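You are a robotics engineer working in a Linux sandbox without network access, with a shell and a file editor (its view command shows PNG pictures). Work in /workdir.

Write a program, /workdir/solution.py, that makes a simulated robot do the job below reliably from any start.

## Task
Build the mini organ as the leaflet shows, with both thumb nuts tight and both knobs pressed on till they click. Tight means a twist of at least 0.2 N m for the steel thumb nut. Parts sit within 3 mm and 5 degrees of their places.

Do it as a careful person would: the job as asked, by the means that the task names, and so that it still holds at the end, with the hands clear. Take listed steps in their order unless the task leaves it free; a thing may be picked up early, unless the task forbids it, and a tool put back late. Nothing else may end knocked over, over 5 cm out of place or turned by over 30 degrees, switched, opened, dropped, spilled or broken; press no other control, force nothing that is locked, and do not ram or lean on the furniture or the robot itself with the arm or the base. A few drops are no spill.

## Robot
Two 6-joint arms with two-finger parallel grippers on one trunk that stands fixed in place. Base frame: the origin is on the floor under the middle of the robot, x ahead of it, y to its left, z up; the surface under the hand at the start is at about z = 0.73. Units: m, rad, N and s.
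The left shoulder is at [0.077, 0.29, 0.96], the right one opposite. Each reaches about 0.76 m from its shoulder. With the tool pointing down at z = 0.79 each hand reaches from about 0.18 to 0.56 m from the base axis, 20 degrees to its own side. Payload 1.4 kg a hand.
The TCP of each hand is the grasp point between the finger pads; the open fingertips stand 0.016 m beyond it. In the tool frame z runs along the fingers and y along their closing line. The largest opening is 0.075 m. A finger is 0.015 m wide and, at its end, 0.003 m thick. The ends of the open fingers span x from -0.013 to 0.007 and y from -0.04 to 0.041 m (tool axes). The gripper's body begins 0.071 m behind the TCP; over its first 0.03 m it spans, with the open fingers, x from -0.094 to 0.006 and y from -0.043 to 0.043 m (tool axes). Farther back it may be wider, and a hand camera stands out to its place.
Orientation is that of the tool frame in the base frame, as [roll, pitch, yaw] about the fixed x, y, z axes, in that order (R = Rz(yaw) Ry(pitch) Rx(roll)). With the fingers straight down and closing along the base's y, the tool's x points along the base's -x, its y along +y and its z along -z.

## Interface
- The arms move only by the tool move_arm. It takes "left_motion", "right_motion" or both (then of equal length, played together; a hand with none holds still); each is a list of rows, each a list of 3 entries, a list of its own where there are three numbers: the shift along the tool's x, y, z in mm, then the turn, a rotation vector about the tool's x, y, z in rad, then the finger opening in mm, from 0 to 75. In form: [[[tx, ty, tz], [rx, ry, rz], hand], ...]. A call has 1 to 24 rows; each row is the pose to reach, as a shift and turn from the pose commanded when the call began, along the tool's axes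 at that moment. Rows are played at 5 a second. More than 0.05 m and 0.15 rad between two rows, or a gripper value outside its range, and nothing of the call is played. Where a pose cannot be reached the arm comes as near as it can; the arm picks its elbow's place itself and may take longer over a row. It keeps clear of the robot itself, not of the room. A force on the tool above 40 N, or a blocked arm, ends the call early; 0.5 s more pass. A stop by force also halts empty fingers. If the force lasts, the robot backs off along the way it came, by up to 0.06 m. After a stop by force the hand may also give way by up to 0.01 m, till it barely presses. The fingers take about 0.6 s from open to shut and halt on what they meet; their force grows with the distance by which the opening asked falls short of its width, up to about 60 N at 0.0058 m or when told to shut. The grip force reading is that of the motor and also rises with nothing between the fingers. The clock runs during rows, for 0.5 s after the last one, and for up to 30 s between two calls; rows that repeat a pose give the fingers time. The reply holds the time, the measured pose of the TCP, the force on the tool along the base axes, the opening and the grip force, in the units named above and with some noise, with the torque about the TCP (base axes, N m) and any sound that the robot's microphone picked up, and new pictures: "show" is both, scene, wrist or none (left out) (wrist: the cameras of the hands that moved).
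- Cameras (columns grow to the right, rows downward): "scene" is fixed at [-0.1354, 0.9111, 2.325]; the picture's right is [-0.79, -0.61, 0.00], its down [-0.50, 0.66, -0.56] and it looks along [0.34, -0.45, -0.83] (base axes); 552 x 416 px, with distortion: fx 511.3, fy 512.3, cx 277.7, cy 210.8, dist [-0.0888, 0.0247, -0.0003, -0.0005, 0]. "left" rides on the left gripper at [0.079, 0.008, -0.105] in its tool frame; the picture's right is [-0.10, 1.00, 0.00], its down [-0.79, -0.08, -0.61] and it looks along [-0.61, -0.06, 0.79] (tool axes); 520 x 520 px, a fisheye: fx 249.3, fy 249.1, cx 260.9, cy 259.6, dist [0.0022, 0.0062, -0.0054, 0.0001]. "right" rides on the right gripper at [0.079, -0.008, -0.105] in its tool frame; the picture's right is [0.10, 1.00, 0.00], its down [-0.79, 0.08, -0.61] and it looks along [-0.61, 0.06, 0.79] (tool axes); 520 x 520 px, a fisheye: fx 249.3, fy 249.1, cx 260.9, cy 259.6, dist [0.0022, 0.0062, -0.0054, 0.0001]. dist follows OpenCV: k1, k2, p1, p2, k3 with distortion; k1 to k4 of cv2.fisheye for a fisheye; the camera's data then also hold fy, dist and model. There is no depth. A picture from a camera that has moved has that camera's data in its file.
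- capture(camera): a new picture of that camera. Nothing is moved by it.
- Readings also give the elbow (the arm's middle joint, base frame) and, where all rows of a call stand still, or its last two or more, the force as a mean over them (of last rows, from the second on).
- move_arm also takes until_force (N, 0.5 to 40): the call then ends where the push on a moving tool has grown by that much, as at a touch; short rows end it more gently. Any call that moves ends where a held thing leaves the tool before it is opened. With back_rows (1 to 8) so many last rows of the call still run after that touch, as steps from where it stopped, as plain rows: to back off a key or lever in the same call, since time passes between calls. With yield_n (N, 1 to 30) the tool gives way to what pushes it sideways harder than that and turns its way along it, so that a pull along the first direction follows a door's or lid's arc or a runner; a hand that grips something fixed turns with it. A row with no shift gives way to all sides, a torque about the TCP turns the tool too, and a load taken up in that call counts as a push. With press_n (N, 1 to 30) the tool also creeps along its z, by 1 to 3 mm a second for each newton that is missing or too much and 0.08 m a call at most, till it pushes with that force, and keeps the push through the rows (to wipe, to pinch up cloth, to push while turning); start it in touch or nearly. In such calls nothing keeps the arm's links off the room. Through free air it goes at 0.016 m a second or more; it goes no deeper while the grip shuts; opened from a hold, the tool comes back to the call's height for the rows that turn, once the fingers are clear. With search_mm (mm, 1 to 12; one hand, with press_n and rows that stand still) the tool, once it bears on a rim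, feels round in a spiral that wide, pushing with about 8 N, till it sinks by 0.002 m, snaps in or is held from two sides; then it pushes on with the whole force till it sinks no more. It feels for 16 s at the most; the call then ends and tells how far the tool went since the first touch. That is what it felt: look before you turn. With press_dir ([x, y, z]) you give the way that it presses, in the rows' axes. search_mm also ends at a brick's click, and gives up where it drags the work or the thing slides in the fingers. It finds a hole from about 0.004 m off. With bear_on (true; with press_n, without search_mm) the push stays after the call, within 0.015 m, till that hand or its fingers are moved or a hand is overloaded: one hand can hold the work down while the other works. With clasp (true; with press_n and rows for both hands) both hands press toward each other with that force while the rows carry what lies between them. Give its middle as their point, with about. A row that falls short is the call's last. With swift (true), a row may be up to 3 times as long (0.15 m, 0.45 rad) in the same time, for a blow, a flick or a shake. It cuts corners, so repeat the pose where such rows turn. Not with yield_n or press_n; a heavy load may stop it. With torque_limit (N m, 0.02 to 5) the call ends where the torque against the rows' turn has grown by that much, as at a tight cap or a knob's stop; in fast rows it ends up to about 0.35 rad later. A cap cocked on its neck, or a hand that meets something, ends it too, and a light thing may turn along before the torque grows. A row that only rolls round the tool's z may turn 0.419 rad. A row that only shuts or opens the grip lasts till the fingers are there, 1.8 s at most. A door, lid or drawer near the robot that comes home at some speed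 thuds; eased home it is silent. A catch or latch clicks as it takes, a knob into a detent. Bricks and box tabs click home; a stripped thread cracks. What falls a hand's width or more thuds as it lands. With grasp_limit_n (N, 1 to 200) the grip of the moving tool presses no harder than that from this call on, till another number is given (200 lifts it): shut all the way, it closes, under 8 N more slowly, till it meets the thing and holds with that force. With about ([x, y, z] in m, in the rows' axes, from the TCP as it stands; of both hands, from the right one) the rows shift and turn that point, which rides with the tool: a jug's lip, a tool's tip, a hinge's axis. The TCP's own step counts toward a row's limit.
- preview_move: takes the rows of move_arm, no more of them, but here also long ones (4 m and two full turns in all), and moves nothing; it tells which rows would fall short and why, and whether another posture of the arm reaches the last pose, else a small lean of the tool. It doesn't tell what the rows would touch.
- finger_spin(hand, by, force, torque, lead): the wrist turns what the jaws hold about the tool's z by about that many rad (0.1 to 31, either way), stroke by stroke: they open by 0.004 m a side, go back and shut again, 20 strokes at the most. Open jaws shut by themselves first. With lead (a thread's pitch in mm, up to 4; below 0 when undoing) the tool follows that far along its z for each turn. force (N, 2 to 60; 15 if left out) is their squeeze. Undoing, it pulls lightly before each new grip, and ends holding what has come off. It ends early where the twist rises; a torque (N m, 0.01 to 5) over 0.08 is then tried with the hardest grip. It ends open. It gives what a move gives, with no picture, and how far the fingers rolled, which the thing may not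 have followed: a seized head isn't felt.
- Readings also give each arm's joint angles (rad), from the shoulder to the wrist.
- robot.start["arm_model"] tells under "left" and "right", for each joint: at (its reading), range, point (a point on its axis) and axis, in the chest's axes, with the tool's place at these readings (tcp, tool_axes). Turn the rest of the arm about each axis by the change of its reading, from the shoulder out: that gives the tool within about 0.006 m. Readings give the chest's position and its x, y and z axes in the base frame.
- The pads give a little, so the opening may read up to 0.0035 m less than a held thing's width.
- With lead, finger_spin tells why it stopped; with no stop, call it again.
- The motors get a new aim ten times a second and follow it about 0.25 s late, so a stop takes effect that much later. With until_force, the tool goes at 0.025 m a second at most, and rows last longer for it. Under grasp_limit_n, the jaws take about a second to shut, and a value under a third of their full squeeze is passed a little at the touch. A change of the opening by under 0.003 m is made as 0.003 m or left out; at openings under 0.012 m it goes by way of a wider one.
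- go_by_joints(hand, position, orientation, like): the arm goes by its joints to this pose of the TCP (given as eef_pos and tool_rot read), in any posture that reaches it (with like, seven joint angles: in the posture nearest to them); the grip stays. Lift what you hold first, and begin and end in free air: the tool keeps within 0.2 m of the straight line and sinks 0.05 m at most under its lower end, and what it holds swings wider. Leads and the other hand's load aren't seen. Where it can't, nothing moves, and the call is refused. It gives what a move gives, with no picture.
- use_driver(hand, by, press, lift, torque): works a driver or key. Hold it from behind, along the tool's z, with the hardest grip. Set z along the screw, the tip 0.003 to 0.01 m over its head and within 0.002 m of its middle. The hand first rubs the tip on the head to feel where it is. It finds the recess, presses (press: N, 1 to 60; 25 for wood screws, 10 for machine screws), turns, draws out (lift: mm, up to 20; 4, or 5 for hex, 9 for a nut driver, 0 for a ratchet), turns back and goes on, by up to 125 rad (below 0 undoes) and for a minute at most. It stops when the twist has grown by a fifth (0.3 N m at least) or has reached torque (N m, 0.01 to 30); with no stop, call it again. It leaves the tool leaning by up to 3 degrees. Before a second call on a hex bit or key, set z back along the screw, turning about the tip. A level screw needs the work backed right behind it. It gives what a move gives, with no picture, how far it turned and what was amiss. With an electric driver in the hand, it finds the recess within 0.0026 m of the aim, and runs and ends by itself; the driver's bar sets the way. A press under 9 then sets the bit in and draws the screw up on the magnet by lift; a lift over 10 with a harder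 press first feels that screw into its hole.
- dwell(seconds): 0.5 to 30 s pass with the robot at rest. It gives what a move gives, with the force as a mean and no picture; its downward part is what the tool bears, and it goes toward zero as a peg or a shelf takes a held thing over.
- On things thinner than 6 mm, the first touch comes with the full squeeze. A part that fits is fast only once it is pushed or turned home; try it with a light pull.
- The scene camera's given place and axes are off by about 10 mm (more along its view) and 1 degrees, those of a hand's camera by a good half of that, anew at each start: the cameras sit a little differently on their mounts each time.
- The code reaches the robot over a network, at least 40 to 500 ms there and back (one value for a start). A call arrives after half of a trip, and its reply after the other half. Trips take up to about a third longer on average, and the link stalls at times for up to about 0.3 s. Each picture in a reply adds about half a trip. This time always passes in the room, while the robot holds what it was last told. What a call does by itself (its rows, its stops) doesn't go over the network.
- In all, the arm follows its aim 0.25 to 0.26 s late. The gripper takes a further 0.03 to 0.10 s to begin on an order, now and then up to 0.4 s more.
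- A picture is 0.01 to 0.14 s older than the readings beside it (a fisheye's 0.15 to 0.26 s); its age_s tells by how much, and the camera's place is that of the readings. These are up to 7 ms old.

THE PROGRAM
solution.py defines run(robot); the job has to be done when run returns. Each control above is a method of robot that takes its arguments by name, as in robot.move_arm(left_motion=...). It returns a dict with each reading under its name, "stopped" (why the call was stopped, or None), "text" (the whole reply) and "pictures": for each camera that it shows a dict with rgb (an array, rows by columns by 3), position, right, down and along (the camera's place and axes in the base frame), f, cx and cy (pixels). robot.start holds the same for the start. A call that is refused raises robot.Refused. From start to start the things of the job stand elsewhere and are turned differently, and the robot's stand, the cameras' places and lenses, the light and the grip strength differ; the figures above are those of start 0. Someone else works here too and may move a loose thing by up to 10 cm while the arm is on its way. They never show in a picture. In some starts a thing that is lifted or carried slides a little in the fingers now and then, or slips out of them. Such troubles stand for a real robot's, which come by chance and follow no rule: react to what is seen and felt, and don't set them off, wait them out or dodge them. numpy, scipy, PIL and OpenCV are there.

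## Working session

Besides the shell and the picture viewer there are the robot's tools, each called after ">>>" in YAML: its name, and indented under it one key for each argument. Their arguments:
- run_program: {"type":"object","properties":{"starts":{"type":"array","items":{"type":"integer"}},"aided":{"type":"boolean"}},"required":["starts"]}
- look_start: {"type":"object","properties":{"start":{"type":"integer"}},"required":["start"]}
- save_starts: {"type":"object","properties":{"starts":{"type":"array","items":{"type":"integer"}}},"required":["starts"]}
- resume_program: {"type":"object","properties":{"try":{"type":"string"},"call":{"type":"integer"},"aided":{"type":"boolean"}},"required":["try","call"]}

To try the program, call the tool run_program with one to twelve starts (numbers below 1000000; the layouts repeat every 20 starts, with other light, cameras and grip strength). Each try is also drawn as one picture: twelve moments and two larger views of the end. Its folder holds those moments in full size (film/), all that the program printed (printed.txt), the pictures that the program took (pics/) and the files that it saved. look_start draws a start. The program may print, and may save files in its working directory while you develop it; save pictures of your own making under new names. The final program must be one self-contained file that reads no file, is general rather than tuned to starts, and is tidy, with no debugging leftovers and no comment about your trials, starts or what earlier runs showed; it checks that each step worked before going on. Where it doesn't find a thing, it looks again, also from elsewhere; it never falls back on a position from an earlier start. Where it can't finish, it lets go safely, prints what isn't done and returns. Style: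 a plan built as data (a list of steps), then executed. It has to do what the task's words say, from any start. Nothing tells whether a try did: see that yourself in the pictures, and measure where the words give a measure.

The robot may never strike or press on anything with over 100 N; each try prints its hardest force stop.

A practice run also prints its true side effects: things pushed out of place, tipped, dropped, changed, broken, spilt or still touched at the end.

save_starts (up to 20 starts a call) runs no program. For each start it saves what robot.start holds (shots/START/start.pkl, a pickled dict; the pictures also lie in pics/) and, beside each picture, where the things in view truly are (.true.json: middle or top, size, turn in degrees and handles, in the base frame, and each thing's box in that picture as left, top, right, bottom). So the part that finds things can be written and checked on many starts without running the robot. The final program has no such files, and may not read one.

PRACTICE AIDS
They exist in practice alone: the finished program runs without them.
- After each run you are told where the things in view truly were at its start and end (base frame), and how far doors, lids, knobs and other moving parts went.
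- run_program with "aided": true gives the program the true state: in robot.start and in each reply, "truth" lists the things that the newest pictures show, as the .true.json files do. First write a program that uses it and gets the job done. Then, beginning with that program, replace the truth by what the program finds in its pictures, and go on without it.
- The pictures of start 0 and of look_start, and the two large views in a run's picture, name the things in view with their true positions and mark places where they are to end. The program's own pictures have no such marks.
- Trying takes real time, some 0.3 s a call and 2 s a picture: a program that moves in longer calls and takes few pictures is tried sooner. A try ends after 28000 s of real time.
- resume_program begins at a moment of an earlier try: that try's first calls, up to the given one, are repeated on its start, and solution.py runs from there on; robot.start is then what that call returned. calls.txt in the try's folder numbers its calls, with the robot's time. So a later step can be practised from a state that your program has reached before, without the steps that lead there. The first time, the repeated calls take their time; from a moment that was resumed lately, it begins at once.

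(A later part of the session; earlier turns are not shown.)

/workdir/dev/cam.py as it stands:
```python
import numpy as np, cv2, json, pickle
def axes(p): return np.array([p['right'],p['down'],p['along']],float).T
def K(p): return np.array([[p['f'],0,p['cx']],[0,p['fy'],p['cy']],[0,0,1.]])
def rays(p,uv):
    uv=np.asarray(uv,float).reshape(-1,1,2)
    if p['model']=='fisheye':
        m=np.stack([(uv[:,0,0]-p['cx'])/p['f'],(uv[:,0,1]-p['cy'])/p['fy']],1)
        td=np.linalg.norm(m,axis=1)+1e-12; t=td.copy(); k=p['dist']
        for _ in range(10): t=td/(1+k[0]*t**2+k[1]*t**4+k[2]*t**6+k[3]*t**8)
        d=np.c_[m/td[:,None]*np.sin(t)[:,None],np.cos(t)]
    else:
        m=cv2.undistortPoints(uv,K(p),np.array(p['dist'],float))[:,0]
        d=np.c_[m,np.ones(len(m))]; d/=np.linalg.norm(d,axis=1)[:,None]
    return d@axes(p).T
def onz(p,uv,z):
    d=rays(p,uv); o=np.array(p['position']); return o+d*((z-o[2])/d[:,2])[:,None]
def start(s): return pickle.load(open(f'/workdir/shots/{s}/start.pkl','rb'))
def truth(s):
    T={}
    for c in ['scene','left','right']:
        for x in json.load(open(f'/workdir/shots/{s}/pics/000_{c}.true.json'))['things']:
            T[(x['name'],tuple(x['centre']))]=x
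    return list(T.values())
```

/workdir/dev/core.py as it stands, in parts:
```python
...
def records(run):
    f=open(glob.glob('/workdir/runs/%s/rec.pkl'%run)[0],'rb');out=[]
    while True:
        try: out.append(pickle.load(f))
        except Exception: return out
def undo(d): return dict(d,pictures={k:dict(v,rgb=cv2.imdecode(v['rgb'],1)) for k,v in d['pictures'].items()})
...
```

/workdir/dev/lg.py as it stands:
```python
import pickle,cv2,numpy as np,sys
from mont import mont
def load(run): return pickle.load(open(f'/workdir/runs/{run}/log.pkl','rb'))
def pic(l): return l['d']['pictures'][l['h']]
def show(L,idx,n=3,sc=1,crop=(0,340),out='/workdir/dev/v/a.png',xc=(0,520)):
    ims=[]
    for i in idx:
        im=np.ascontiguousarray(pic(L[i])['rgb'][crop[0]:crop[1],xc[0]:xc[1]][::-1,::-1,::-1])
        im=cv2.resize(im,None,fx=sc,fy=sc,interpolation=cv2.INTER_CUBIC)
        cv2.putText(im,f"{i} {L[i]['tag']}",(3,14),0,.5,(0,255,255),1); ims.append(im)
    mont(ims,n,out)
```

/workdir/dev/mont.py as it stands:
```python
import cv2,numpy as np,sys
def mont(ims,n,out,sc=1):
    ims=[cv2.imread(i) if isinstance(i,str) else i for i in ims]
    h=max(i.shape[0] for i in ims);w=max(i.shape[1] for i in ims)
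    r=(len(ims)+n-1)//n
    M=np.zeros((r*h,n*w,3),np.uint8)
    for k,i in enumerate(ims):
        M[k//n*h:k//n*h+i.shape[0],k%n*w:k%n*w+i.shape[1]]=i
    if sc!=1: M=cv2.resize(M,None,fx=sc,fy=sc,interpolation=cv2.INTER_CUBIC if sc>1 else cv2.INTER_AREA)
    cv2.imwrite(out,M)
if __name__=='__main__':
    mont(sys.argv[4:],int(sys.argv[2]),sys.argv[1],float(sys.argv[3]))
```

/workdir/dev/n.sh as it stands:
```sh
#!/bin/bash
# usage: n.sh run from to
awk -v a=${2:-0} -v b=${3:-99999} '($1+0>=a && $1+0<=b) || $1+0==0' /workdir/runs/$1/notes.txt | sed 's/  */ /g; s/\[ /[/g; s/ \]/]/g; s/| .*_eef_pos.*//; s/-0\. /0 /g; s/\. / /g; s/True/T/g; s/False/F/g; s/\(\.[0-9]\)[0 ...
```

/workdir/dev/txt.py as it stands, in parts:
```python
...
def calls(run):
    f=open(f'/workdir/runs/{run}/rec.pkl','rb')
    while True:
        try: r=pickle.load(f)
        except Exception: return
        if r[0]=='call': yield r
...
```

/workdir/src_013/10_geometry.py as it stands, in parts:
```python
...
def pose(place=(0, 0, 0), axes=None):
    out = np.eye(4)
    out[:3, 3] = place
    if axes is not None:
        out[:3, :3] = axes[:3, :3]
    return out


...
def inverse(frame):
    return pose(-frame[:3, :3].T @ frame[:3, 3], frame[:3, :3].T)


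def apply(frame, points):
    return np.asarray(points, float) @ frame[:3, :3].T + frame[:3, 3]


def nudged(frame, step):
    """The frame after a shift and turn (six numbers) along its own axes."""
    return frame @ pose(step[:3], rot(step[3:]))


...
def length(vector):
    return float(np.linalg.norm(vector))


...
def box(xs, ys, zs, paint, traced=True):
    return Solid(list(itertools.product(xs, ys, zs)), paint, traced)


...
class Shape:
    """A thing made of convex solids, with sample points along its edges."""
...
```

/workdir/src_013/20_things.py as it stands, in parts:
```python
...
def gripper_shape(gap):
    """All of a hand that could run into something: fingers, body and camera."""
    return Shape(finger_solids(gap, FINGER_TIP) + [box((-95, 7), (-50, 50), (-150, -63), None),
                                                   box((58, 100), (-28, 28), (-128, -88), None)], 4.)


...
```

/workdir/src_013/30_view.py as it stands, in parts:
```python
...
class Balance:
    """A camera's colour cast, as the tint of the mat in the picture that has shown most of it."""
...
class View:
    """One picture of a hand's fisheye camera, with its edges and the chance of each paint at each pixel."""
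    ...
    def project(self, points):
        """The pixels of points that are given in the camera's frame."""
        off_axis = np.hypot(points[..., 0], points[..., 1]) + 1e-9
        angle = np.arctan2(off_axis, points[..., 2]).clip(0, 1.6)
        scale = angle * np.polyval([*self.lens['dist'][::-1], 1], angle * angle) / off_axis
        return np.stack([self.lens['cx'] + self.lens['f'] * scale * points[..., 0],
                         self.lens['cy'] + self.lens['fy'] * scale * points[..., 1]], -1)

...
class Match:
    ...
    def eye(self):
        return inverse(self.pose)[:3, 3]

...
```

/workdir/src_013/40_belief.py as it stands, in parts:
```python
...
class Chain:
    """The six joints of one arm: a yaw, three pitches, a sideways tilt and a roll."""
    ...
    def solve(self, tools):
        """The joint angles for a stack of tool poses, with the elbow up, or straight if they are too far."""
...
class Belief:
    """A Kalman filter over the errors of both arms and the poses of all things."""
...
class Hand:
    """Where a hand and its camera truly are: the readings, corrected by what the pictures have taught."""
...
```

```bash
cd /workdir/dev; W=150 ./n.sh 013_start49 0 75 | head -70; W=150 ./n.sh 013_start52 0 9999 | grep -n "STUCK" | head; cat mock.py
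```

```text
 0 0 STEP find the parts
 2 6 things + ['case'] - []
 3 10 things + ['C/F key', 'D/G/A key', 'D/G/A key', 'strip', 'board', 'black key', 'black key', 'black key'] - []
 4 15 things + ['C/F key', 'E/B key', 'D/G/A key'] - []
 5 21 things + ['knob', 'nut'] - []
 6 26 things + ['high C key', 'E/B key'] - []
 7 30 things + ['nut'] - []
 8 35 things + [] - ['nut']
 10 44 things + ['cover', 'black key'] - []
 12 52 things + ['black key', 'black key', 'knob'] - ['black key']
 15 66 search [511 479 738.] ['nut']
 17 73 things + ['nut on its side'] - []
 17 73 verify nut on its side [578.2 239.1]
 18 78 STEP draw the case within reach
 18 78 handy [359.7 68.5] from [399.7 68.5]
 20 86 pick case T moved [0 -0.1 0 0 0 0.] miss [-0.7 0.9 -1.2]
 22 89 pick case T moved [0 -0.1 0 0 0 0.] miss [-0.7 -0.4 -0.9]
 24 92 shut [0.2 0.5 1.1 0.2 0.1 0.4] gap 5.8 of 6.0 56.4
 25 95 pulled [1 -0.5 0.3] [-0.2 -0.7 0.3] [6.7, -3.2, -0.1]
 29 104 case at [362.8 65.7 737.7] -1.1
 29 104 STEP lay the board in
 29 104 PLAN ('board', [368.0, -177.0], 'right', 'cost 1.4', [0.0, 0.0, 10.0], 'pitch 30', F)
 31 113 pick board T moved [-0.2 0.1 0 0 0 -0.] miss [-0.9 0.4 -1.1]
 33 116 pick board T moved [-0.3 0.1 0.1 0 0 -0.] miss [-0.4 0.7 -0.2]
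 35 120 shut [0.6 0.1 -0.7 -0.3 0.1 -0.3] gap 22.9 of 23.8 33.9
 37 126 carry TT [-0.7 -0.2 1.1 0.2 1.2 0.3] at [-0.2 -1 37.2 0.2 1.2 -0.]
 38 128 carry TT [-0.8 -0.2 1.1 0.2 1.2 0.3] at [-0.1 -2 9 -0.1 0.2 -0.1]
 39 130 carry TT [-0.8 -0.2 1.2 0.2 1.2 0.4] at [0.7 1.3 10.5 0 -0.2 0.1]
 40 131 carry TT [-0.7 -0.2 1.1 0.3 1.2 0.4] at [-1.1 -0.9 7.4 -0.1 0.1 0.2]
 41 133 carry TT [-0.7 -0.2 1.1 0.2 1.2 0.4] at [-1 -0.6 7.6 -0.2 0.1 0.1]
 42 134 carry TT [-0.5 -0.4 1 0.4 1.4 0.5] at [0.5 -0.6 1.8 -0.1 0.1 -0.1]
 44 138 SEATED board T [0.1 -0.3 -0.4 0 -0.4 -0.2]
 44 138 STEP lay the contact strip in
 44 138 PLAN ('strip', [239.0, -11.0], 'right', 'cost 0.5', [0.0, 0.0, 1.0], 'pitch 5', F)
 46 145 pick strip T moved [0 0.3 0.1 0 0 -0.] miss [1.9 0.4 1.]
 47 148 pick strip T moved [0 0.5 0.2 0.1 0 -0.] miss [-1.3 -1.5 -1.1]
 49 152 shut [-0.2 -1.3 -0.1 0.3 -0.2 0.3] gap 13.0 of 13.8 16.1
 50 157 carry TT [-0.1 0.4 -0.6 1.2 -0.4 -0.1] at [0.3 0.3 30.6 1.1 -0.6 0.]
 51 159 carry TT [0 0.4 -0.6 1.2 -0.7 -0.1] at [0.5 0.8 7.8 0 -0.2 -0.]
 52 160 carry TT [0 0.5 -0.5 1.3 -0.9 -0.1] at [1.1 1.5 1.9 0.6 -0.3 0.]
 54 164 SEATED strip T [-0.1 0.9 -2.2 0.8 -0.1 -0.]
 54 164 STEP draw the case on, now that there is more room
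 54 164 handy [363 65.1] from [363 65.1]
 54 164 STEP put the low C key on its pins
 54 164 PLAN ('C/F key', [451.0, 305.0], 'left', 'cost 1.2', [-8.0, 3.0, 10.0], 'pitch 5', F)
 56 174 pick C/F key T moved [-0.3 0.1 0 -0.1 0 0.] miss [1 2.1 0.5]
 57 176 pick C/F key T moved [-0.6 0 0 -0.2 0 0.1] miss [0.1 1.4 -1.3]
 59 179 shut [-2 1.2 -0.8 -0.1 -0.1 -0.1] gap 15.6 of 16.6 56.1
 60 185 carry TT [1.7 0.1 1.6 0 0.1 -0.3] at [-1.8 -0.8 48.8 -0.1 0.3 0.]
 61 187 carry TT [1.6 0.2 1.6 0.2 -0.1 -0.3] at [-0.1 -1.3 24.9 -0.1 0.1 -0.2]
 62 188 carry TT [1.6 0.1 1.4 0 -0.3 -0.3] at [0.4 0.1 23.8 -0.2 -0.1 -0.2]
 63 190 carry TT [1.6 0.1 1.4 0.1 -0.3 -0.3] at [0.7 -0.1 13.8 0 -0.2 -0.2]
 64 192 carry TT [1.7 0 1.3 -0.1 -0.4 -0.3] at [0.8 -0.3 7.8 -0.1 -0.2 -0.1]
 66 196 SEATED C/F key T [0.3 -0.5 1.7 0.2 1.5 -0.5]
 72 206 SEATED C/F key T [0.2 -1 0 -0.2 0.1 -0.1]
 72 206 STEP put the F key on its pins
 72 206 PLAN ('C/F key', [274.0, 249.0], 'left', 'cost 0.6', [-12.0, 3.0, 5.0], 'pitch -10', F)
 73 210 pick C/F key T moved [-0.1 0 0 0 0 0.] miss [-0.5 0.7 -1.]
 74 213 pick C/F key T moved [-0.1 -0.1 0.1 -0.1 0 0.] miss [2.4 0 0.3]
58: 71 231 STUCK row 6 steps farther than a row can; nothing moved
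60: 71 231 STUCK row 6 steps farther than a row can; nothing moved
62: 71 231 STUCK row 6 steps farther than a row can; nothing moved
68: 71 231 STUCK row 6 steps farther than a row can; nothing moved
70: 71 231 STUCK row 6 steps farther than a row can; nothing moved
72: 71 231 STUCK row 6 steps farther than a row can; nothing moved
76: 71 231 STUCK row 6 steps farther than a row can; nothing moved
78: 71 231 STUCK row 6 steps farther than a row can; nothing moved
80: 71 231 STUCK row 6 steps farther than a row can; nothing moved
84: 71 231 STUCK row 6 steps farther than a row can; nothing moved
"""smoke test without pictures: mock.py run snap"""
from core import *
import types
exec(open('rec.py').read().split('class _P')[1].join(['import pickle as _pk\nclass _P','']).split('def snap')[0])
np.set_printoptions(precision=1,suppress=True,linewidth=200)
class Mock:
    class Refused(Exception): pass
    def __init__(s): s.t=0;s.n=0;s.turned=0
    def attach(s,w): s.w=w;s.d=dict(w.arms[0].reply);s.cmd={a.name:a.command for a in w.arms}
    def capture(s,camera): return dict(pictures={camera:None})
    def move_arm(s,**kw):
        h='left' if 'left_motion' in kw else 'right';a=s.w.arms[h=='right'];rows=kw[h+'_motion'];assert 1<=len(rows)<=24,len(rows)
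        P=[s.cmd[h]]+[nudged(s.cmd[h],np.r_[r[0],r[1]]) for r in rows];k=3 if kw.get('swift') else 1
        for p,q in zip(P,P[1:]): o=offset(p,q);assert length(o[:3])<=50*k and length(o[3:])<=.15*k,(o,kw.keys())
        assert 0<=rows[-1][2]<=75
        s.cmd[h]=c=P[-1];j=a.chain.solve(c)[0];s.t+=.2*len(rows)+1;s.n+=1;gap=rows[-1][2]
        fr=sys._getframe()
        while fr and 'move' not in fr.f_locals: fr=fr.f_back
        if gap==0: gap=fr.f_locals['move'].grasp.width-1 if fr else 23
        if kw.get('torque_limit'): s.turned+=1
        if gap>60: s.turned=0
        s.d=dict(s.d,stopped=None,text='',pictures={h:None} if kw.get('show') else {},t=s.t,heard='snap' if s.n%2 else '',**{h+'_eef_pos':c[:3,3]/1000,h+'_tool_rot':Rotation.from_matrix(c[:3,:3]).as_euler('xyz'),h+'_finger_gap':gap/1000,h+'_joint angles':np.insert(j,2,0),h+'_wrist_torque':[0,0,.6*(s.turned>1)]})
        return s.d
def _look(self,arm,target=None,search=False):
    arm.picture()
    if target and target.kind=='nut' and target.parent is self.scene.case: target.local=shift(z=-.4)@target.local
    return types.SimpleNamespace(found=set(self.scene.things),matches={})
Watcher.look=_look;Arm.yielding=lambda *a:np.zeros(6)
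def world(path):
    r=Mock();w=unsnap(path,r);w=w[0] if isinstance(w,tuple) else w
    for a in w.arms: a.robot=r
    [w.scene.forget(t) for t in w.scene.loose() if hasattr(t,'seen_from') and not t.sure and w.scene.surplus(t.part)>0]
    r.attach(w);w.last_move=None
    for a in w.arms: a.sounds='';a.usable=(a.chain.limits+(0.02,-0.02)).T
    w.scene.surveyed=True;w.scene.last_loss=None
    for t in w.scene.things: t.failed_grasps=[];t.seen_from=[np.zeros(3),np.ones(3)*99]
    return r,w
if __name__=='__main__':
    r,w=world(sorted(glob.glob('/workdir/runs/%s/snap*'%sys.argv[1].replace('.','_start')))[0]);START=int(sys.argv[3])
    exec(open(sys.argv[2]).read());import core;[setattr(core,k,v) for k,v in list(globals().items()) if k.isupper()];snap=lambda *a:0;w.survey=lambda:0;Builder=lambda r:w
    experiment(r);print('done',r.n,r.t)
```

View /workdir/start0/pics/000_scene.png

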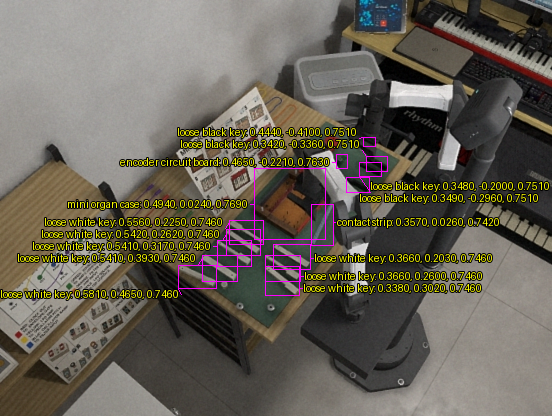

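```bash
cd /workdir/dev; cat > c1.py <<'E'
from core import *
ims=[]
B=Shape([box((-150,150),(-400,400),(820,840),None)],4.)
for run in ('013_start49','013_start52','013_start54','013_start48'):
    R=records(run);calls={r[1]:r for r in R if r[0]=='call'}
    L=[r for r in R if r[0]=='look' and r[4]['camera'][0,3]<185]
    print(run,[(r[1],r[4]['camera'][:3,3].round().tolist()) for r in L][:30])
    L=sorted(L,key=lambda r:r[4]['camera'][0,3])
    for r in [L[0],L[len(L)//3],max(L,key=lambda r:abs(r[4]['camera'][1,3]))]:
        p=undo(calls[r[1]][4])['pictures'][r[2]];v=View(p,Balance())
        base=nudged(np.eye(4),r[4]['errors'][:6])
        P=apply(inverse(r[4]['camera'])@base,B.points);uv=v.project(P[P[:,2]>-20])
        im=np.ascontiguousarray((255*(p['rgb'][...,::-1]/255.)**.6).astype(np.uint8))
        for q in uv: cv2.circle(im,tuple(np.round(q).astype(int)),1,(0,255,255),-1)
        im=np.ascontiguousarray(im[::-1,::-1]);cv2.putText(im,'%s %d %s'%(run[-2:],r[1],r[4]['camera'][:3,3].round()),(3,14),0,.5,(0,255,255));ims.append(cv2.resize(im,None,fx=.75,fy=.75))
        print(r[4]['errors'][:6])
mont(ims,4,'v/a.png')
E
python c1.py
```

```text
013_start49 [(272, [118.0, 489.0, 984.0]), (276, [147.0, -347.0, 993.0]), (279, [119.0, 157.0, 983.0]), (281, [178.0, 324.0, 996.0]), (282, [111.0, 97.0, 982.0]), (283, [94.0, 96.0, 983.0]), (284, [109.0, 18.0, 982.0]), (287, [127.0, -185.0, 977.0]), (289, [128.0, -17.0, 978.0]), (292, [109.0, 99.0, 984.0]), (293, [97.0, 98.0, 982.0]), (294, [107.0, 18.0, 982.0]), (300, [109.0, 101.0, 981.0]), (301, [99.0, 98.0, 984.0]), (302, [108.0, 19.0, 982.0]), (303, [110.0, 98.0, 984.0]), (304, [168.0, 190.0, 983.0]), (305, [113.0, 99.0, 983.0]), (306, [96.0, 188.0, 983.0]), (308, [108.0, -3.0, 978.0]), (309, [178.0, -5.0, 978.0]),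 (311, [111.0, 99.0, 981.0]), (312, [97.0, 99.0, 983.0]), (313, [110.0, 19.0, 982.0]), (317, [150.0, 513.0, 984.0]), (318, [123.0, 489.0, 982.0]), (322, [149.0, -346.0, 991.0]), (325, [121.0, 160.0, 982.0]), (327, [163.0, 324.0, 1009.0]), (328, [112.0, 97.0, 983.0])]
[19.45  2.71 -2.86  0.   -0.01  0.  ]
[19.43  2.82 -2.87  0.   -0.01  0.  ]
[19.45  2.97 -2.92  0.   -0.01  0.  ]
013_start52 [(61, [112.0, 445.0, 977.0]), (65, [110.0, -404.0, 982.0]), (68, [114.0, 112.0, 979.0]), (70, [171.0, 281.0, 989.0]), (71, [109.0, 404.0, 979.0])]
[25.65  2.92 -2.73  0.   -0.02  0.  ]
[ 8.28 -0.16 -0.09  0.   -0.01  0.01]
[26.32  2.86 -2.61  0.   -0.02  0.  ]
013_start54 [(61, [185.0, 158.0, 949.0]), (62, [185.0, 159.0, 899.0]), (93, [184.0, 214.0, 951.0]), (201, [174.0, -257.0, 950.0]), (202, [173.0, -258.0, 895.0]), (214, [170.0, -307.0, 948.0]), (215, [174.0, -307.0, 895.0]), (263, [182.0, -401.0, 958.0]), (264, [182.0, -402.0, 903.0]), (368, [116.0, 380.0, 1001.0]), (369, [118.0, 381.0, 1000.0]), (370, [157.0, 414.0, 987.0]), (371, [119.0, 382.0, 1001.0]), (372, [60.0, 413.0, 984.0]), (373, [164.0, 289.0, 1006.0]), (374, [119.0, 381.0, 1002.0]), (375, [160.0, 290.0, 988.0]), (376, [118.0, 382.0, 1000.0]), (488, [118.0, 381.0, 1002.0]), (489, [103.0, 388.0, 989.0]), (493, [109.0, -449.0, 972.0]), (496, [105.0, 54.0, 987.0]), (498, [125.0, 221.0, 1001.0]), (501, [166.0, -285.0, 985.0]), (503, [109.0, -122.0, 974.0]), (514, [118.0, 383.0, 1003.0]), (515, [108.0, 389.0, 989.0]), (519, [107.0, -449.0, 973.0]), (522, [104.0, 56.0, 987.0]), (524, [127.0, 222.0, 1000.0])]
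[13.24 -2.76 -0.3   0.   -0.02 -0.  ]
[13.2  -2.88 -0.31  0.   -0.02 -0.  ]
[21.67 -2.59 -4.01 -0.   -0.02 -0.  ]
013_start48 [(17, [118.0, 494.0, 974.0]), (102, [122.0, 245.0, 957.0]), (106, [122.0, 249.0, 968.0]), (120, [121.0, 243.0, 956.0]), (124, [121.0, 248.0, 967.0]), (138, [122.0, 245.0, 957.0]), (142, [122.0, 249.0, 968.0]), (153, [146.0, 228.0, 946.0]), (158, [124.0, 240.0, 955.0]), (159, [181.0, 256.0, 949.0]), (172, [122.0, 241.0, 956.0]), (275, [183.0, -256.0, 956.0]), (276, [182.0, -258.0, 900.0]), (331, [172.0, 152.0, 982.0]), (347, [117.0, 493.0, 976.0]), (351, [176.0, -347.0, 990.0]), (355, [115.0, 166.0, 975.0]), (356, [157.0, 329.0, 997.0])]
[ 8.42 -1.36 -0.02 -0.   -0.02 -0.01]
[ 8.72 -0.76 -0.35 -0.   -0.02 -0.01]
[ 8.68  0.51  0.14 -0.   -0.02 -0.01]
```

View /workdir/dev/v/a.png

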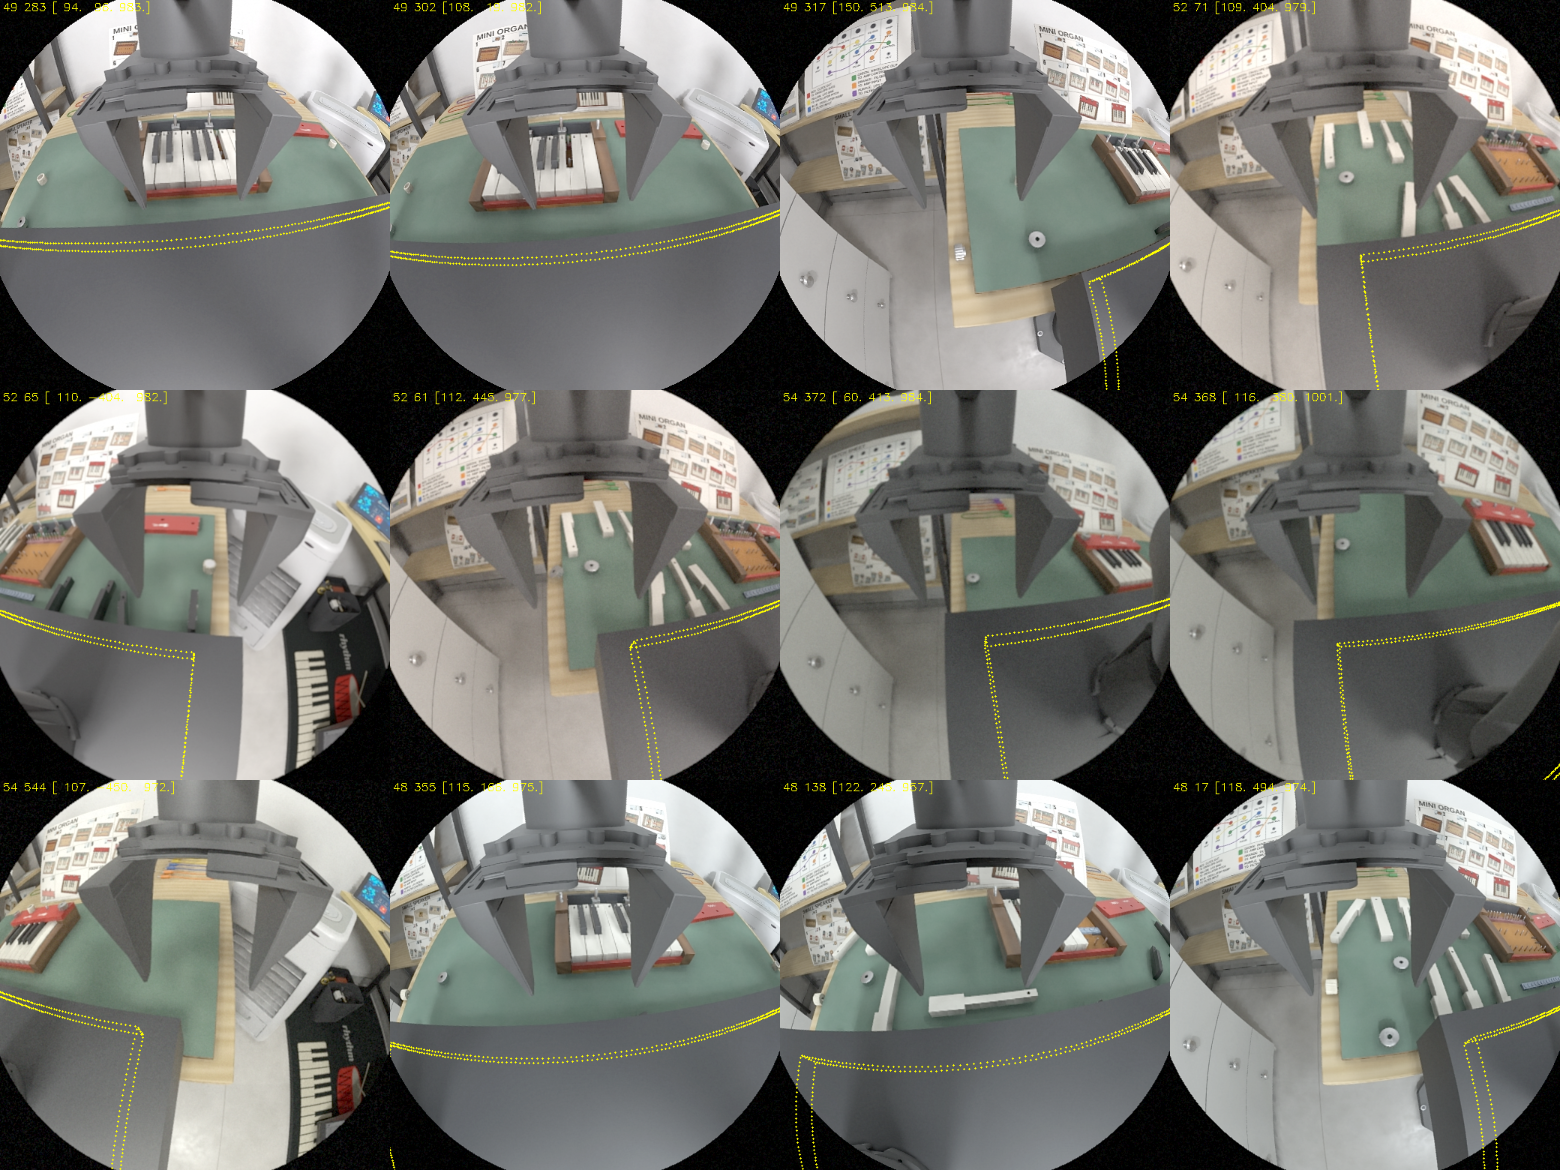

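```bash
cd /workdir/dev; cat > c2.py <<'E'
from core import *
obs=[('49',317,301,273),('52',71,148,247),('52',65,242,247),('52',61,207,242),('54',372,166,222),('54',368,124,231),('54',544,181,238),('48',17,268,234)]
low=[('49',317,272,287),('48',17,247,262)]
Rs={s:records('013_start'+s) for s in ('49','52','54','48')}
def rays(obs):
    out=[]
    for s,n,u,v in obs:
        R=Rs[s];c=[r for r in R if r[0]=='call' and r[1]==n][0];r=[r for r in R if r[0]=='look' and r[1]==n][0]
        p=c[4]['pictures'][r[2]];u,v=519-u/.75,519-v/.75
        x,y=(u-p['cx'])/p['f'],(v-p['cy'])/p['fy'];a=np.hypot(x,y);d=np.array([x/a*np.sin(a),y/a*np.sin(a),np.cos(a)])
        C=inverse(nudged(np.eye(4),r[4]['errors'][:6]))@r[4]['camera'];o=C[:3,3].copy();d=C[:3,:3]@d
        print(s,n,o,r[4]['camera'][:3,3])
        if o[1]<0:o[1]*=-1;d[1]*=-1
        out.append((o,d))
    return out
ry=rays(obs)
A=sum(np.eye(3)-np.outer(d,d) for o,d in ry);b=sum((np.eye(3)-np.outer(d,d))@o for o,d in ry);P=np.linalg.solve(A,b);print(P,[length(np.cross(P-o,d)) for o,d in ry])
for o,d in rays(low): print(o+d*(P[1]-o[1])/d[1])
st=Rs['49'][0][4];print(Chain(st,'left').points)
E
python c2.py; cat /tmp/picks.log
```

```text
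49 317 [144.98 511.8  983.87] [149.55 513.23 983.83]
52 71 [104.33 403.15 978.82] [109.25 404.38 978.77]
52 65 [ 108.61 -402.34  982.26] [ 109.72 -403.76  982.42]
52 61 [106.88 443.86 977.34] [111.84 445.34 977.45]
54 372 [ 66.91 416.93 982.4 ] [ 60.27 413.17 983.69]
54 368 [122.82 384.38 998.75] [ 115.84  380.32 1001.16]
54 544 [ 105.71 -448.35  973.64] [ 107.26 -449.83  972.11]
48 17 [125.45 494.31 971.65] [118.   494.43 973.93]
[159.48 432.55 857.92] [3.2048434031871835, 7.441774819158991, 1.9418548003760383, 5.534881266293493, 5.251746767462545, 6.405885457371807, 5.109806949770531, 9.793268021052647]
49 317 [144.98 511.8  983.87] [149.55 513.23 983.83]
48 17 [125.45 494.31 971.65] [118.   494.43 973.93]
[156.48 432.55 804.04]
[167.57 432.55 786.41]
[[  60.12  299.88  919.  ]
 [  78.22  291.27  959.9 ]
 [ 103.81  279.06 1222.4 ]
 [ 331.47  170.67 1230.5 ]
 [ 367.16  153.75 1156.5 ]
 [ 331.47  170.77 1121.2 ]]
013.57 21 443 446 
```

```bash
cd /workdir/dev; grep -h "STOP" ../runs/01[0-3]_*/notes.txt | cut -c1-260 | head -30; W=170 ./n.sh 013_start48 88 110; cat > c3.py <<'E'
from core import *
# closest approach of the camera and body to the shoulder/chest in all recorded calls
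import glob
for run in sorted(glob.glob('/workdir/runs/013_*')):
    run=run.split('/')[-1];R=records(run);calls=[r for r in R if r[0]=='call'];st=undo(calls[0][4])
    b=Belief();H=[Hand(b,st,n) for n in('left','right')];out=[]
    for c in calls[1:]:
        if c[2]!='move_arm':continue
        h=H['right_motion' in c[3]];d=c[4]
        T=pose(np.array(d[h.name+'_eef_pos'])*1000,Rotation.from_euler('xyz',d[h.name+'_tool_rot']).as_matrix());cam=(T@h.given_mount)[:3,3]
        G=apply(T,gripper_shape(round(d[h.name+'_finger_gap']*1000)).points)
        ch=np.hypot((G[:,0]-160).clip(0),(G[:,2]-860).clip(0)+(800-G[:,2]).clip(0)).min()
        out.append((c[1],length((cam-h.chain.points[0])[:2]),cam[2],ch,bool(d['stopped'] or 'as far as' in d['text']),*T[:3,3]))
    o=np.array(out);print(run)
    for r in o[(o[:,1]<112)|(o[:,3]<22)|(o[:,4]>0)][:12]: print('  ',r.round())
E
python c3.py
```

```text
 43   129 STOP move_arm stopped in row 6 (left hand): the held thing left the tool; the commanded pose is now the measured one t: 129.1 | left_eef_pos: [0.3277, 0.4137, 0.8405] | left_tool_rot: [3.103, 0.007, 2.567] | left_contact_force: [0.9, 1.3, -2.0] | lef
 32   122 STOP move_arm stopped in row 6 (right hand): the held thing left the tool; the commanded pose is now the measured one t: 121.5 | left_eef_pos: [0.2703, 0.3965, 0.9377] | left_tool_rot: [3.138, 0.11, -2.819] | left_contact_force: [0.2, -0.5, -0.6] | l
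 21    97 STOP move_arm None t: 97.1 | left_eef_pos: [0.2764, 0.3973, 0.9397] | left_tool_rot: [-3.111, 0.126, -2.857] | left_contact_force: [1.2, 1.0, 0.8] | left_wrist_torque: [0.03, -0.02, 0.05] | left_finger_gap: 0.075 | left_grip_force:
 26   116 STOP move_arm None t: 116.0 | left_eef_pos: [0.1913, 0.2376, 0.8783] | left_tool_rot: [-3.119, -0.056, 3.131] | left_contact_force: [0.7, 0.3, -0.5] | left_wrist_torque: [-0.02, -0.01, 0.0] | left_finger_gap: 0.075 | left_grip_forc
 94   301 STOP move_arm None t: 300.8 | left_eef_pos: [0.2725, 0.4061, 0.9354] | left_tool_rot: [-3.124, 0.161, -2.85] | left_contact_force: [0.1, 0.1, -0.6] | left_wrist_torque: [-0.01, 0.01, 0.01] | left_finger_gap: 0.0313 | left_grip_forc
110   322 STOP move_arm None t: 322.5 | left_eef_pos: [0.2726, 0.4062, 0.9354] | left_tool_rot: [-3.124, 0.161, -2.85] | left_contact_force: [-0.2, -0.1, -0.4] | left_wrist_torque: [0.02, -0.02, -0.01] | left_finger_gap: 0.0313 | left_grip_f
113   326 STOP move_arm None t: 325.8 | left_eef_pos: [0.2726, 0.4062, 0.9354] | left_tool_rot: [-3.124, 0.161, -2.85] | left_contact_force: [-0.1, -0.3, -0.2] | left_wrist_torque: [0.01, 0.0, -0.01] | left_finger_gap: 0.0313 | left_grip_for
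129   348 STOP move_arm None t: 347.6 | left_eef_pos: [0.2726, 0.4063, 0.9354] | left_tool_rot: [-3.124, 0.161, -2.85] | left_contact_force: [-0.3, -0.6, 0.3] | left_wrist_torque: [0.02, 0.01, 0.02] | left_finger_gap: 0.0313 | left_grip_forc
132   351 STOP move_arm None t: 351.0 | left_eef_pos: [0.2726, 0.4063, 0.9354] | left_tool_rot: [-3.124, 0.161, -2.85] | left_contact_force: [-0.3, -0.4, -0.1] | left_wrist_torque: [0.05, -0.03, 0.0] | left_finger_gap: 0.0313 | left_grip_for
148   373 STOP move_arm None t: 372.7 | left_eef_pos: [0.2726, 0.4063, 0.9354] | left_tool_rot: [-3.124, 0.161, -2.85] | left_contact_force: [0.0, 0.2, 0.1] | left_wrist_torque: [0.03, -0.04, 0.0] | left_finger_gap: 0.0313 | left_grip_force:
151   376 STOP move_arm None t: 376.0 | left_eef_pos: [0.2727, 0.4063, 0.9354] | left_tool_rot: [-3.124, 0.161, -2.85] | left_contact_force: [-0.7, -0.4, -0.4] | left_wrist_torque: [0.0, -0.02, 0.0] | left_finger_gap: 0.0313 | left_grip_forc
167   398 STOP move_arm None t: 397.6 | left_eef_pos: [0.2727, 0.4063, 0.9354] | left_tool_rot: [-3.124, 0.161, -2.85] | left_contact_force: [0.4, -0.1, -0.4] | left_wrist_torque: [-0.02, 0.0, 0.02] | left_finger_gap: 0.0313 | left_grip_forc
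170   401 STOP move_arm None t: 401.0 | left_eef_pos: [0.2727, 0.4063, 0.9354] | left_tool_rot: [-3.124, 0.161, -2.85] | left_contact_force: [0.1, 0.1, -1.1] | left_wrist_torque: [0.02, 0.03, 0.02] | left_finger_gap: 0.0313 | left_grip_force
186   423 STOP move_arm None t: 422.6 | left_eef_pos: [0.2726, 0.4063, 0.9354] | left_tool_rot: [-3.124, 0.161, -2.85] | left_contact_force: [0.6, -0.3, 0.2] | left_wrist_torque: [0.0, 0.02, 0.0] | left_finger_gap: 0.0313 | left_grip_force: 
189   426 STOP move_arm None t: 426.0 | left_eef_pos: [0.2727, 0.4063, 0.9354] | left_tool_rot: [-3.124, 0.161, -2.85] | left_contact_force: [0.4, -0.5, -0.3] | left_wrist_torque: [-0.02, -0.03, 0.02] | left_finger_gap: 0.0313 | left_grip_fo
205   448 STOP move_arm None t: 448.1 | left_eef_pos: [0.2726, 0.4063, 0.9354] | left_tool_rot: [-3.124, 0.161, -2.85] | left_contact_force: [-0.2, -0.1, 0.2] | left_wrist_torque: [-0.02, 0.01, -0.01] | left_finger_gap: 0.0313 | left_grip_fo
208   452 STOP move_arm None t: 451.6 | left_eef_pos: [0.2726, 0.4063, 0.9353] | left_tool_rot: [-3.124, 0.161, -2.85] | left_contact_force: [-0.2, -0.5, 0.0] | left_wrist_torque: [0.0, 0.01, -0.01] | left_finger_gap: 0.0313 | left_grip_forc
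224   473 STOP move_arm None t: 473.1 | left_eef_pos: [0.2726, 0.4063, 0.9353] | left_tool_rot: [-3.124, 0.161, -2.85] | left_contact_force: [0.3, -1.2, -0.3] | left_wrist_torque: [0.02, 0.0, 0.0] | left_finger_gap: 0.0313 | left_grip_force:
227   476 STOP move_arm None t: 476.4 | left_eef_pos: [0.2726, 0.4063, 0.9353] | left_tool_rot: [-3.124, 0.161, -2.85] | left_contact_force: [0.1, -0.1, 0.0] | left_wrist_torque: [0.02, 0.02, 0.02] | left_finger_gap: 0.0313 | left_grip_force
243   498 STOP move_arm None t: 498.1 | left_eef_pos: [0.2727, 0.4062, 0.9353] | left_tool_rot: [-3.124, 0.161, -2.85] | left_contact_force: [0.3, -0.4, -0.1] | left_wrist_torque: [0.01, -0.01, 0.0] | left_finger_gap: 0.0313 | left_grip_forc
246   501 STOP move_arm None t: 501.4 | left_eef_pos: [0.2726, 0.4063, 0.9353] | left_tool_rot: [-3.124, 0.161, -2.85] | left_contact_force: [0.2, 0.1, 0.9] | left_wrist_torque: [0.02, 0.03, 0.0] | left_finger_gap: 0.0313 | left_grip_force: 
262   523 STOP move_arm None t: 523.2 | left_eef_pos: [0.2726, 0.4063, 0.9353] | left_tool_rot: [-3.124, 0.161, -2.85] | left_contact_force: [1.1, 0.5, 0.4] | left_wrist_torque: [-0.01, -0.01, 0.01] | left_finger_gap: 0.0313 | left_grip_forc
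265   527 STOP move_arm None t: 526.8 | left_eef_pos: [0.2726, 0.4063, 0.9353] | left_tool_rot: [-3.124, 0.161, -2.85] | left_contact_force: [0.9, -0.9, 0.2] | left_wrist_torque: [0.01, -0.01, -0.02] | left_finger_gap: 0.0313 | left_grip_for
281   548 STOP move_arm None t: 548.4 | left_eef_pos: [0.2726, 0.4062, 0.9353] | left_tool_rot: [-3.124, 0.161, -2.85] | left_contact_force: [0.1, 0.2, 1.3] | left_wrist_torque: [0.03, 0.03, 0.0] | left_finger_gap: 0.0313 | left_grip_force: 
284   552 STOP move_arm None t: 551.8 | left_eef_pos: [0.2726, 0.4063, 0.9353] | left_tool_rot: [-3.124, 0.161, -2.85] | left_contact_force: [0.3, -0.7, 0.4] | left_wrist_torque: [0.0, -0.02, 0.03] | left_finger_gap: 0.0313 | left_grip_force
300   574 STOP move_arm None t: 573.5 | left_eef_pos: [0.2726, 0.4063, 0.9353] | left_tool_rot: [-3.124, 0.159, -2.85] | left_contact_force: [-0.9, -0.7, -0.4] | left_wrist_torque: [0.0, 0.04, -0.02] | left_finger_gap: 0.0313 | left_grip_for
303   577 STOP move_arm None t: 576.8 | left_eef_pos: [0.2726, 0.4063, 0.9353] | left_tool_rot: [-3.124, 0.159, -2.85] | left_contact_force: [0.1, -0.1, 0.5] | left_wrist_torque: [0.0, -0.01, -0.02] | left_finger_gap: 0.0313 | left_grip_forc
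319   598 STOP move_arm None t: 598.5 | left_eef_pos: [0.2726, 0.4062, 0.9353] | left_tool_rot: [-3.123, 0.159, -2.85] | left_contact_force: [0.1, 0.6, -0.6] | left_wrist_torque: [-0.01, -0.01, -0.02] | left_finger_gap: 0.0313 | left_grip_fo
322   602 STOP move_arm None t: 601.7 | left_eef_pos: [0.2726, 0.4062, 0.9353] | left_tool_rot: [-3.123, 0.159, -2.85] | left_contact_force: [0.1, 0.5, 0.2] | left_wrist_torque: [0.01, 0.02, 0.01] | left_finger_gap: 0.0313 | left_grip_force:
338   624 STOP move_arm None t: 623.5 | left_eef_pos: [0.2726, 0.4062, 0.9352] | left_tool_rot: [-3.123, 0.159, -2.85] | left_contact_force: [0.7, 0.4, 0.4] | left_wrist_torque: [0.0, 0.04, 0.01] | left_finger_gap: 0.0313 | left_grip_force: 
 0 0 STEP find the parts
 88 245 SEATED D/G/A key T [0.4 0.2 0.5 0.2 0.1 0.1]
 88 245 STEP put the A key on its pins
 88 245 PLAN ('D/G/A key', [433.0, 369.0], 'left', 'cost 2.4', [-12.0, 0.0, 5.0], 'pitch 10', [240.0, 232.0])
 89 250 pick D/G/A key T moved [0 0 0 0.1 0 -0.] miss [1.1 1 0.2]
 90 253 pick D/G/A key T moved [0 0.1 0 0.2 0 -0.] miss [-0.1 0.5 0.]
 92 256 shut [0 0.7 -0.5 0 -0.1 -0.2] gap 9.7 of 10.9 56.1
 95 265 carry TT [-0.4 -0.3 1.3 0.5 -0.4 -0.8]
 98 270 PLAN ('D/G/A key', [240.0, 232.0], 'left', 'cost 0.0', [-12.0, 0.0, 4.0], 'pitch 5', F)
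100 276 STOP move_arm None t: 276.4 
102 277 pick D/G/A key T moved [0.2 0.1 0 0.1 0 0.] miss [-40.5 0 30.4]
102 277 PICK FAILED D/G/A key
103 279 PLAN ('D/G/A key', [240.0, 232.0], 'left', 'cost 2.7', [22.0, 0.0, 5.0], 'pitch 5', F)
104 281 STOP move_arm None t: 280.8 
106 282 pick D/G/A key T moved [0 0 0 0.1 0 0.] miss [-39.3 34.4 41.5]
106 282 PICK FAILED D/G/A key
107 284 PLAN ('D/G/A key', [240.0, 232.0], 'left', 'cost 4.4', [-12.0, 0.0, 5.0], 'pitch 10', [240.0, 232.0])
109 291 pick D/G/A key T moved [-0.1 0 0 0 0 -0.] miss [-1.4 -0.4 -1.4]
110 293 pick D/G/A key T moved [-0.1 0 0 0.2 0 -0.] miss [0.1 -1 0.2]
013_start42
   [446. 384. 922. 204.   1. 456.  85. 814.]
   [ 536.  378.  926.  228.    1.  472. -135.  816.]
013_start43
   [349. 437. 918. 215.   1. 470.  67. 817.]
   [ 438.  430.  916.  263.    1.  476. -121.  813.]
013_start46
   [146. 109. 979.  48.   0. 217. 361. 876.]
   [274. 160. 875.  12.   0. 274. 312. 772.]
   [275. 160. 861.  14.   0. 277. 311. 758.]
   [276. 160. 860.  13.   0. 276. 311. 757.]
   [316. 378. 915. 173.   1. 421.  18. 812.]
   [333. 225. 832.   9.   0. 324. 108. 785.]
   [ 393.  393.  916.  188.    1.  421. -190.  812.]
013_start48
   [  22.  177.  837.   19.    0.  337. -182.  798.]
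   [  23.  175.  810.   18.    0.  336. -184.  772.]
   [  24.  174.  810.   18.    0.  335. -184.  771.]
   [ 33. 229. 922.  18.   0. 229.  78. 825.]
   [ 58. 155. 879.  22.   0. 260. 237. 759.]
   [ 80. 138. 880.  15.   0. 250. 307. 760.]
   [ 81. 138. 879.  14.   0. 250. 307. 759.]
   [ 99.  84. 967.  31.   0. 199. 241. 859.]
   [100.  83. 967.  31.   1. 198. 241. 859.]
   [101.  83. 967.  31.   0. 198. 241. 859.]
   [103.  82. 978.  31.   0. 199. 241. 869.]
   [104.  81. 978.  30.   1. 199. 241. 870.]
013_start49
   [ 75. 146. 873.  17.   0. 261. 251. 756.]
   [ 76. 147. 873.  18.   0. 261. 251. 756.]
   [110. 141. 873.  17.   0. 261. 307. 756.]
   [111. 142. 873.  17.   0. 261. 307. 756.]
   [123. 161. 881.  21.   0. 265. 361. 763.]
   [124. 160. 880.  21.   0. 265. 361. 763.]
   [258. 179. 961.   2.   1. 204. 121. 868.]
   [259. 179. 961.   1.   0. 204. 121. 868.]
   [261. 178. 972.  10.   0. 203. 120. 878.]
   [262. 188. 936.   0.   1. 200. 108. 870.]
   [263. 188. 936.   0.   0. 200. 108. 870.]
   [265. 187. 945.   9.   0. 199. 108. 879.]
013_start50
   [  43.  352.  909.  199.    1.  431. -224.  802.]
   [373. 301. 949. 185.   1. 436. 264. 846.]
   [426. 351. 919. 160.   1. 418.  89. 814.]
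013_start52
   [ 40. 262. 921.  10.   0. 226.  13. 826.]
   [ 41. 263. 909.  21.   1. 225.  13. 813.]
   [ 42. 263. 909.  21.   0. 225.  13. 813.]
   [ 47. 299. 918.  16.   0. 230.  25. 824.]
   [ 48. 298. 887.  19.   1. 228.  26. 793.]
   [ 49. 298. 886.  19.   0. 228.  25. 792.]
   [ 54. 247. 923.  14.   0. 229.  36. 828.]
   [ 55. 247. 896.  18.   1. 228.  37. 801.]
   [ 56. 247. 896.  18.   0. 228.  37. 801.]
   [ 61. 155. 984.  19.   0. 187. 443. 879.]
   [ 70. 109. 992.  60.   0. 230. 272. 876.]
   [ 71. 116. 984.  17.   0. 185. 400. 879.]
013_start54
   [ 28. 201. 927.  13.   0. 226. -83. 825.]
   [ 29. 202. 869.   6.   0. 226. -82. 768.]
   [ 30. 204. 858.   7.   0. 227. -80. 757.]
   [ 31. 203. 857.   6.   0. 226. -80. 755.]
   [ 63. 194. 882.  15.   0. 249. 159. 761.]
   [ 64. 194. 881.  14.   0. 248. 159. 761.]
   [ 95. 160. 881.  15.   0. 248. 212. 760.]
   [ 96. 160. 881.  15.   0. 248. 212. 760.]
   [110. 155. 885.  21.   0. 274. 283. 776.]
   [111. 155. 871.  18.   0. 274. 282. 762.]
   [112. 155. 871.  18.   0. 274. 283. 762.]
   [ 203.  124.  886.   12.    0.  237. -248.  770.]
013_start56
   [  33.  150.  829.   21.    0.  322. -310.  763.]
   [  34.  149.  828.   20.    0.  322. -310.  762.]
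   [ 41. 242. 912.  22.   0. 225. -38. 866.]
   [ 42. 241. 876.  12.   0. 224. -38. 831.]
   [ 43. 241. 854.  18.   1. 223. -38. 808.]
   [ 44. 241. 853.  18.   0. 223. -38. 808.]
   [ 47. 231. 877.  16.   0. 229. -64. 829.]
   [ 48. 231. 840.  18.   1. 228. -64. 793.]
   [ 49. 231. 840.  18.   0. 228. -64. 793.]
   [ 52. 176. 953.  13.   0. 192. -65. 865.]
   [ 53. 331. 946.  13.   0. 221. -34. 828.]
   [ 54. 330. 887.  10.   0. 219. -34. 769.]
013_start57
   [326. 383. 922. 201.   1. 432. 155. 814.]
   [401. 382. 924. 205.   1. 436. -61. 816.]
013_start58
   [568. 453. 919. 251.   1. 478. 108. 814.]
   [582. 309. 941. 179.   1. 412. 160. 865.]
013_start59
   [406. 336. 914. 166.   1. 418. 116. 811.]
   [496. 444. 921. 159.   1. 421. -80. 815.]
```

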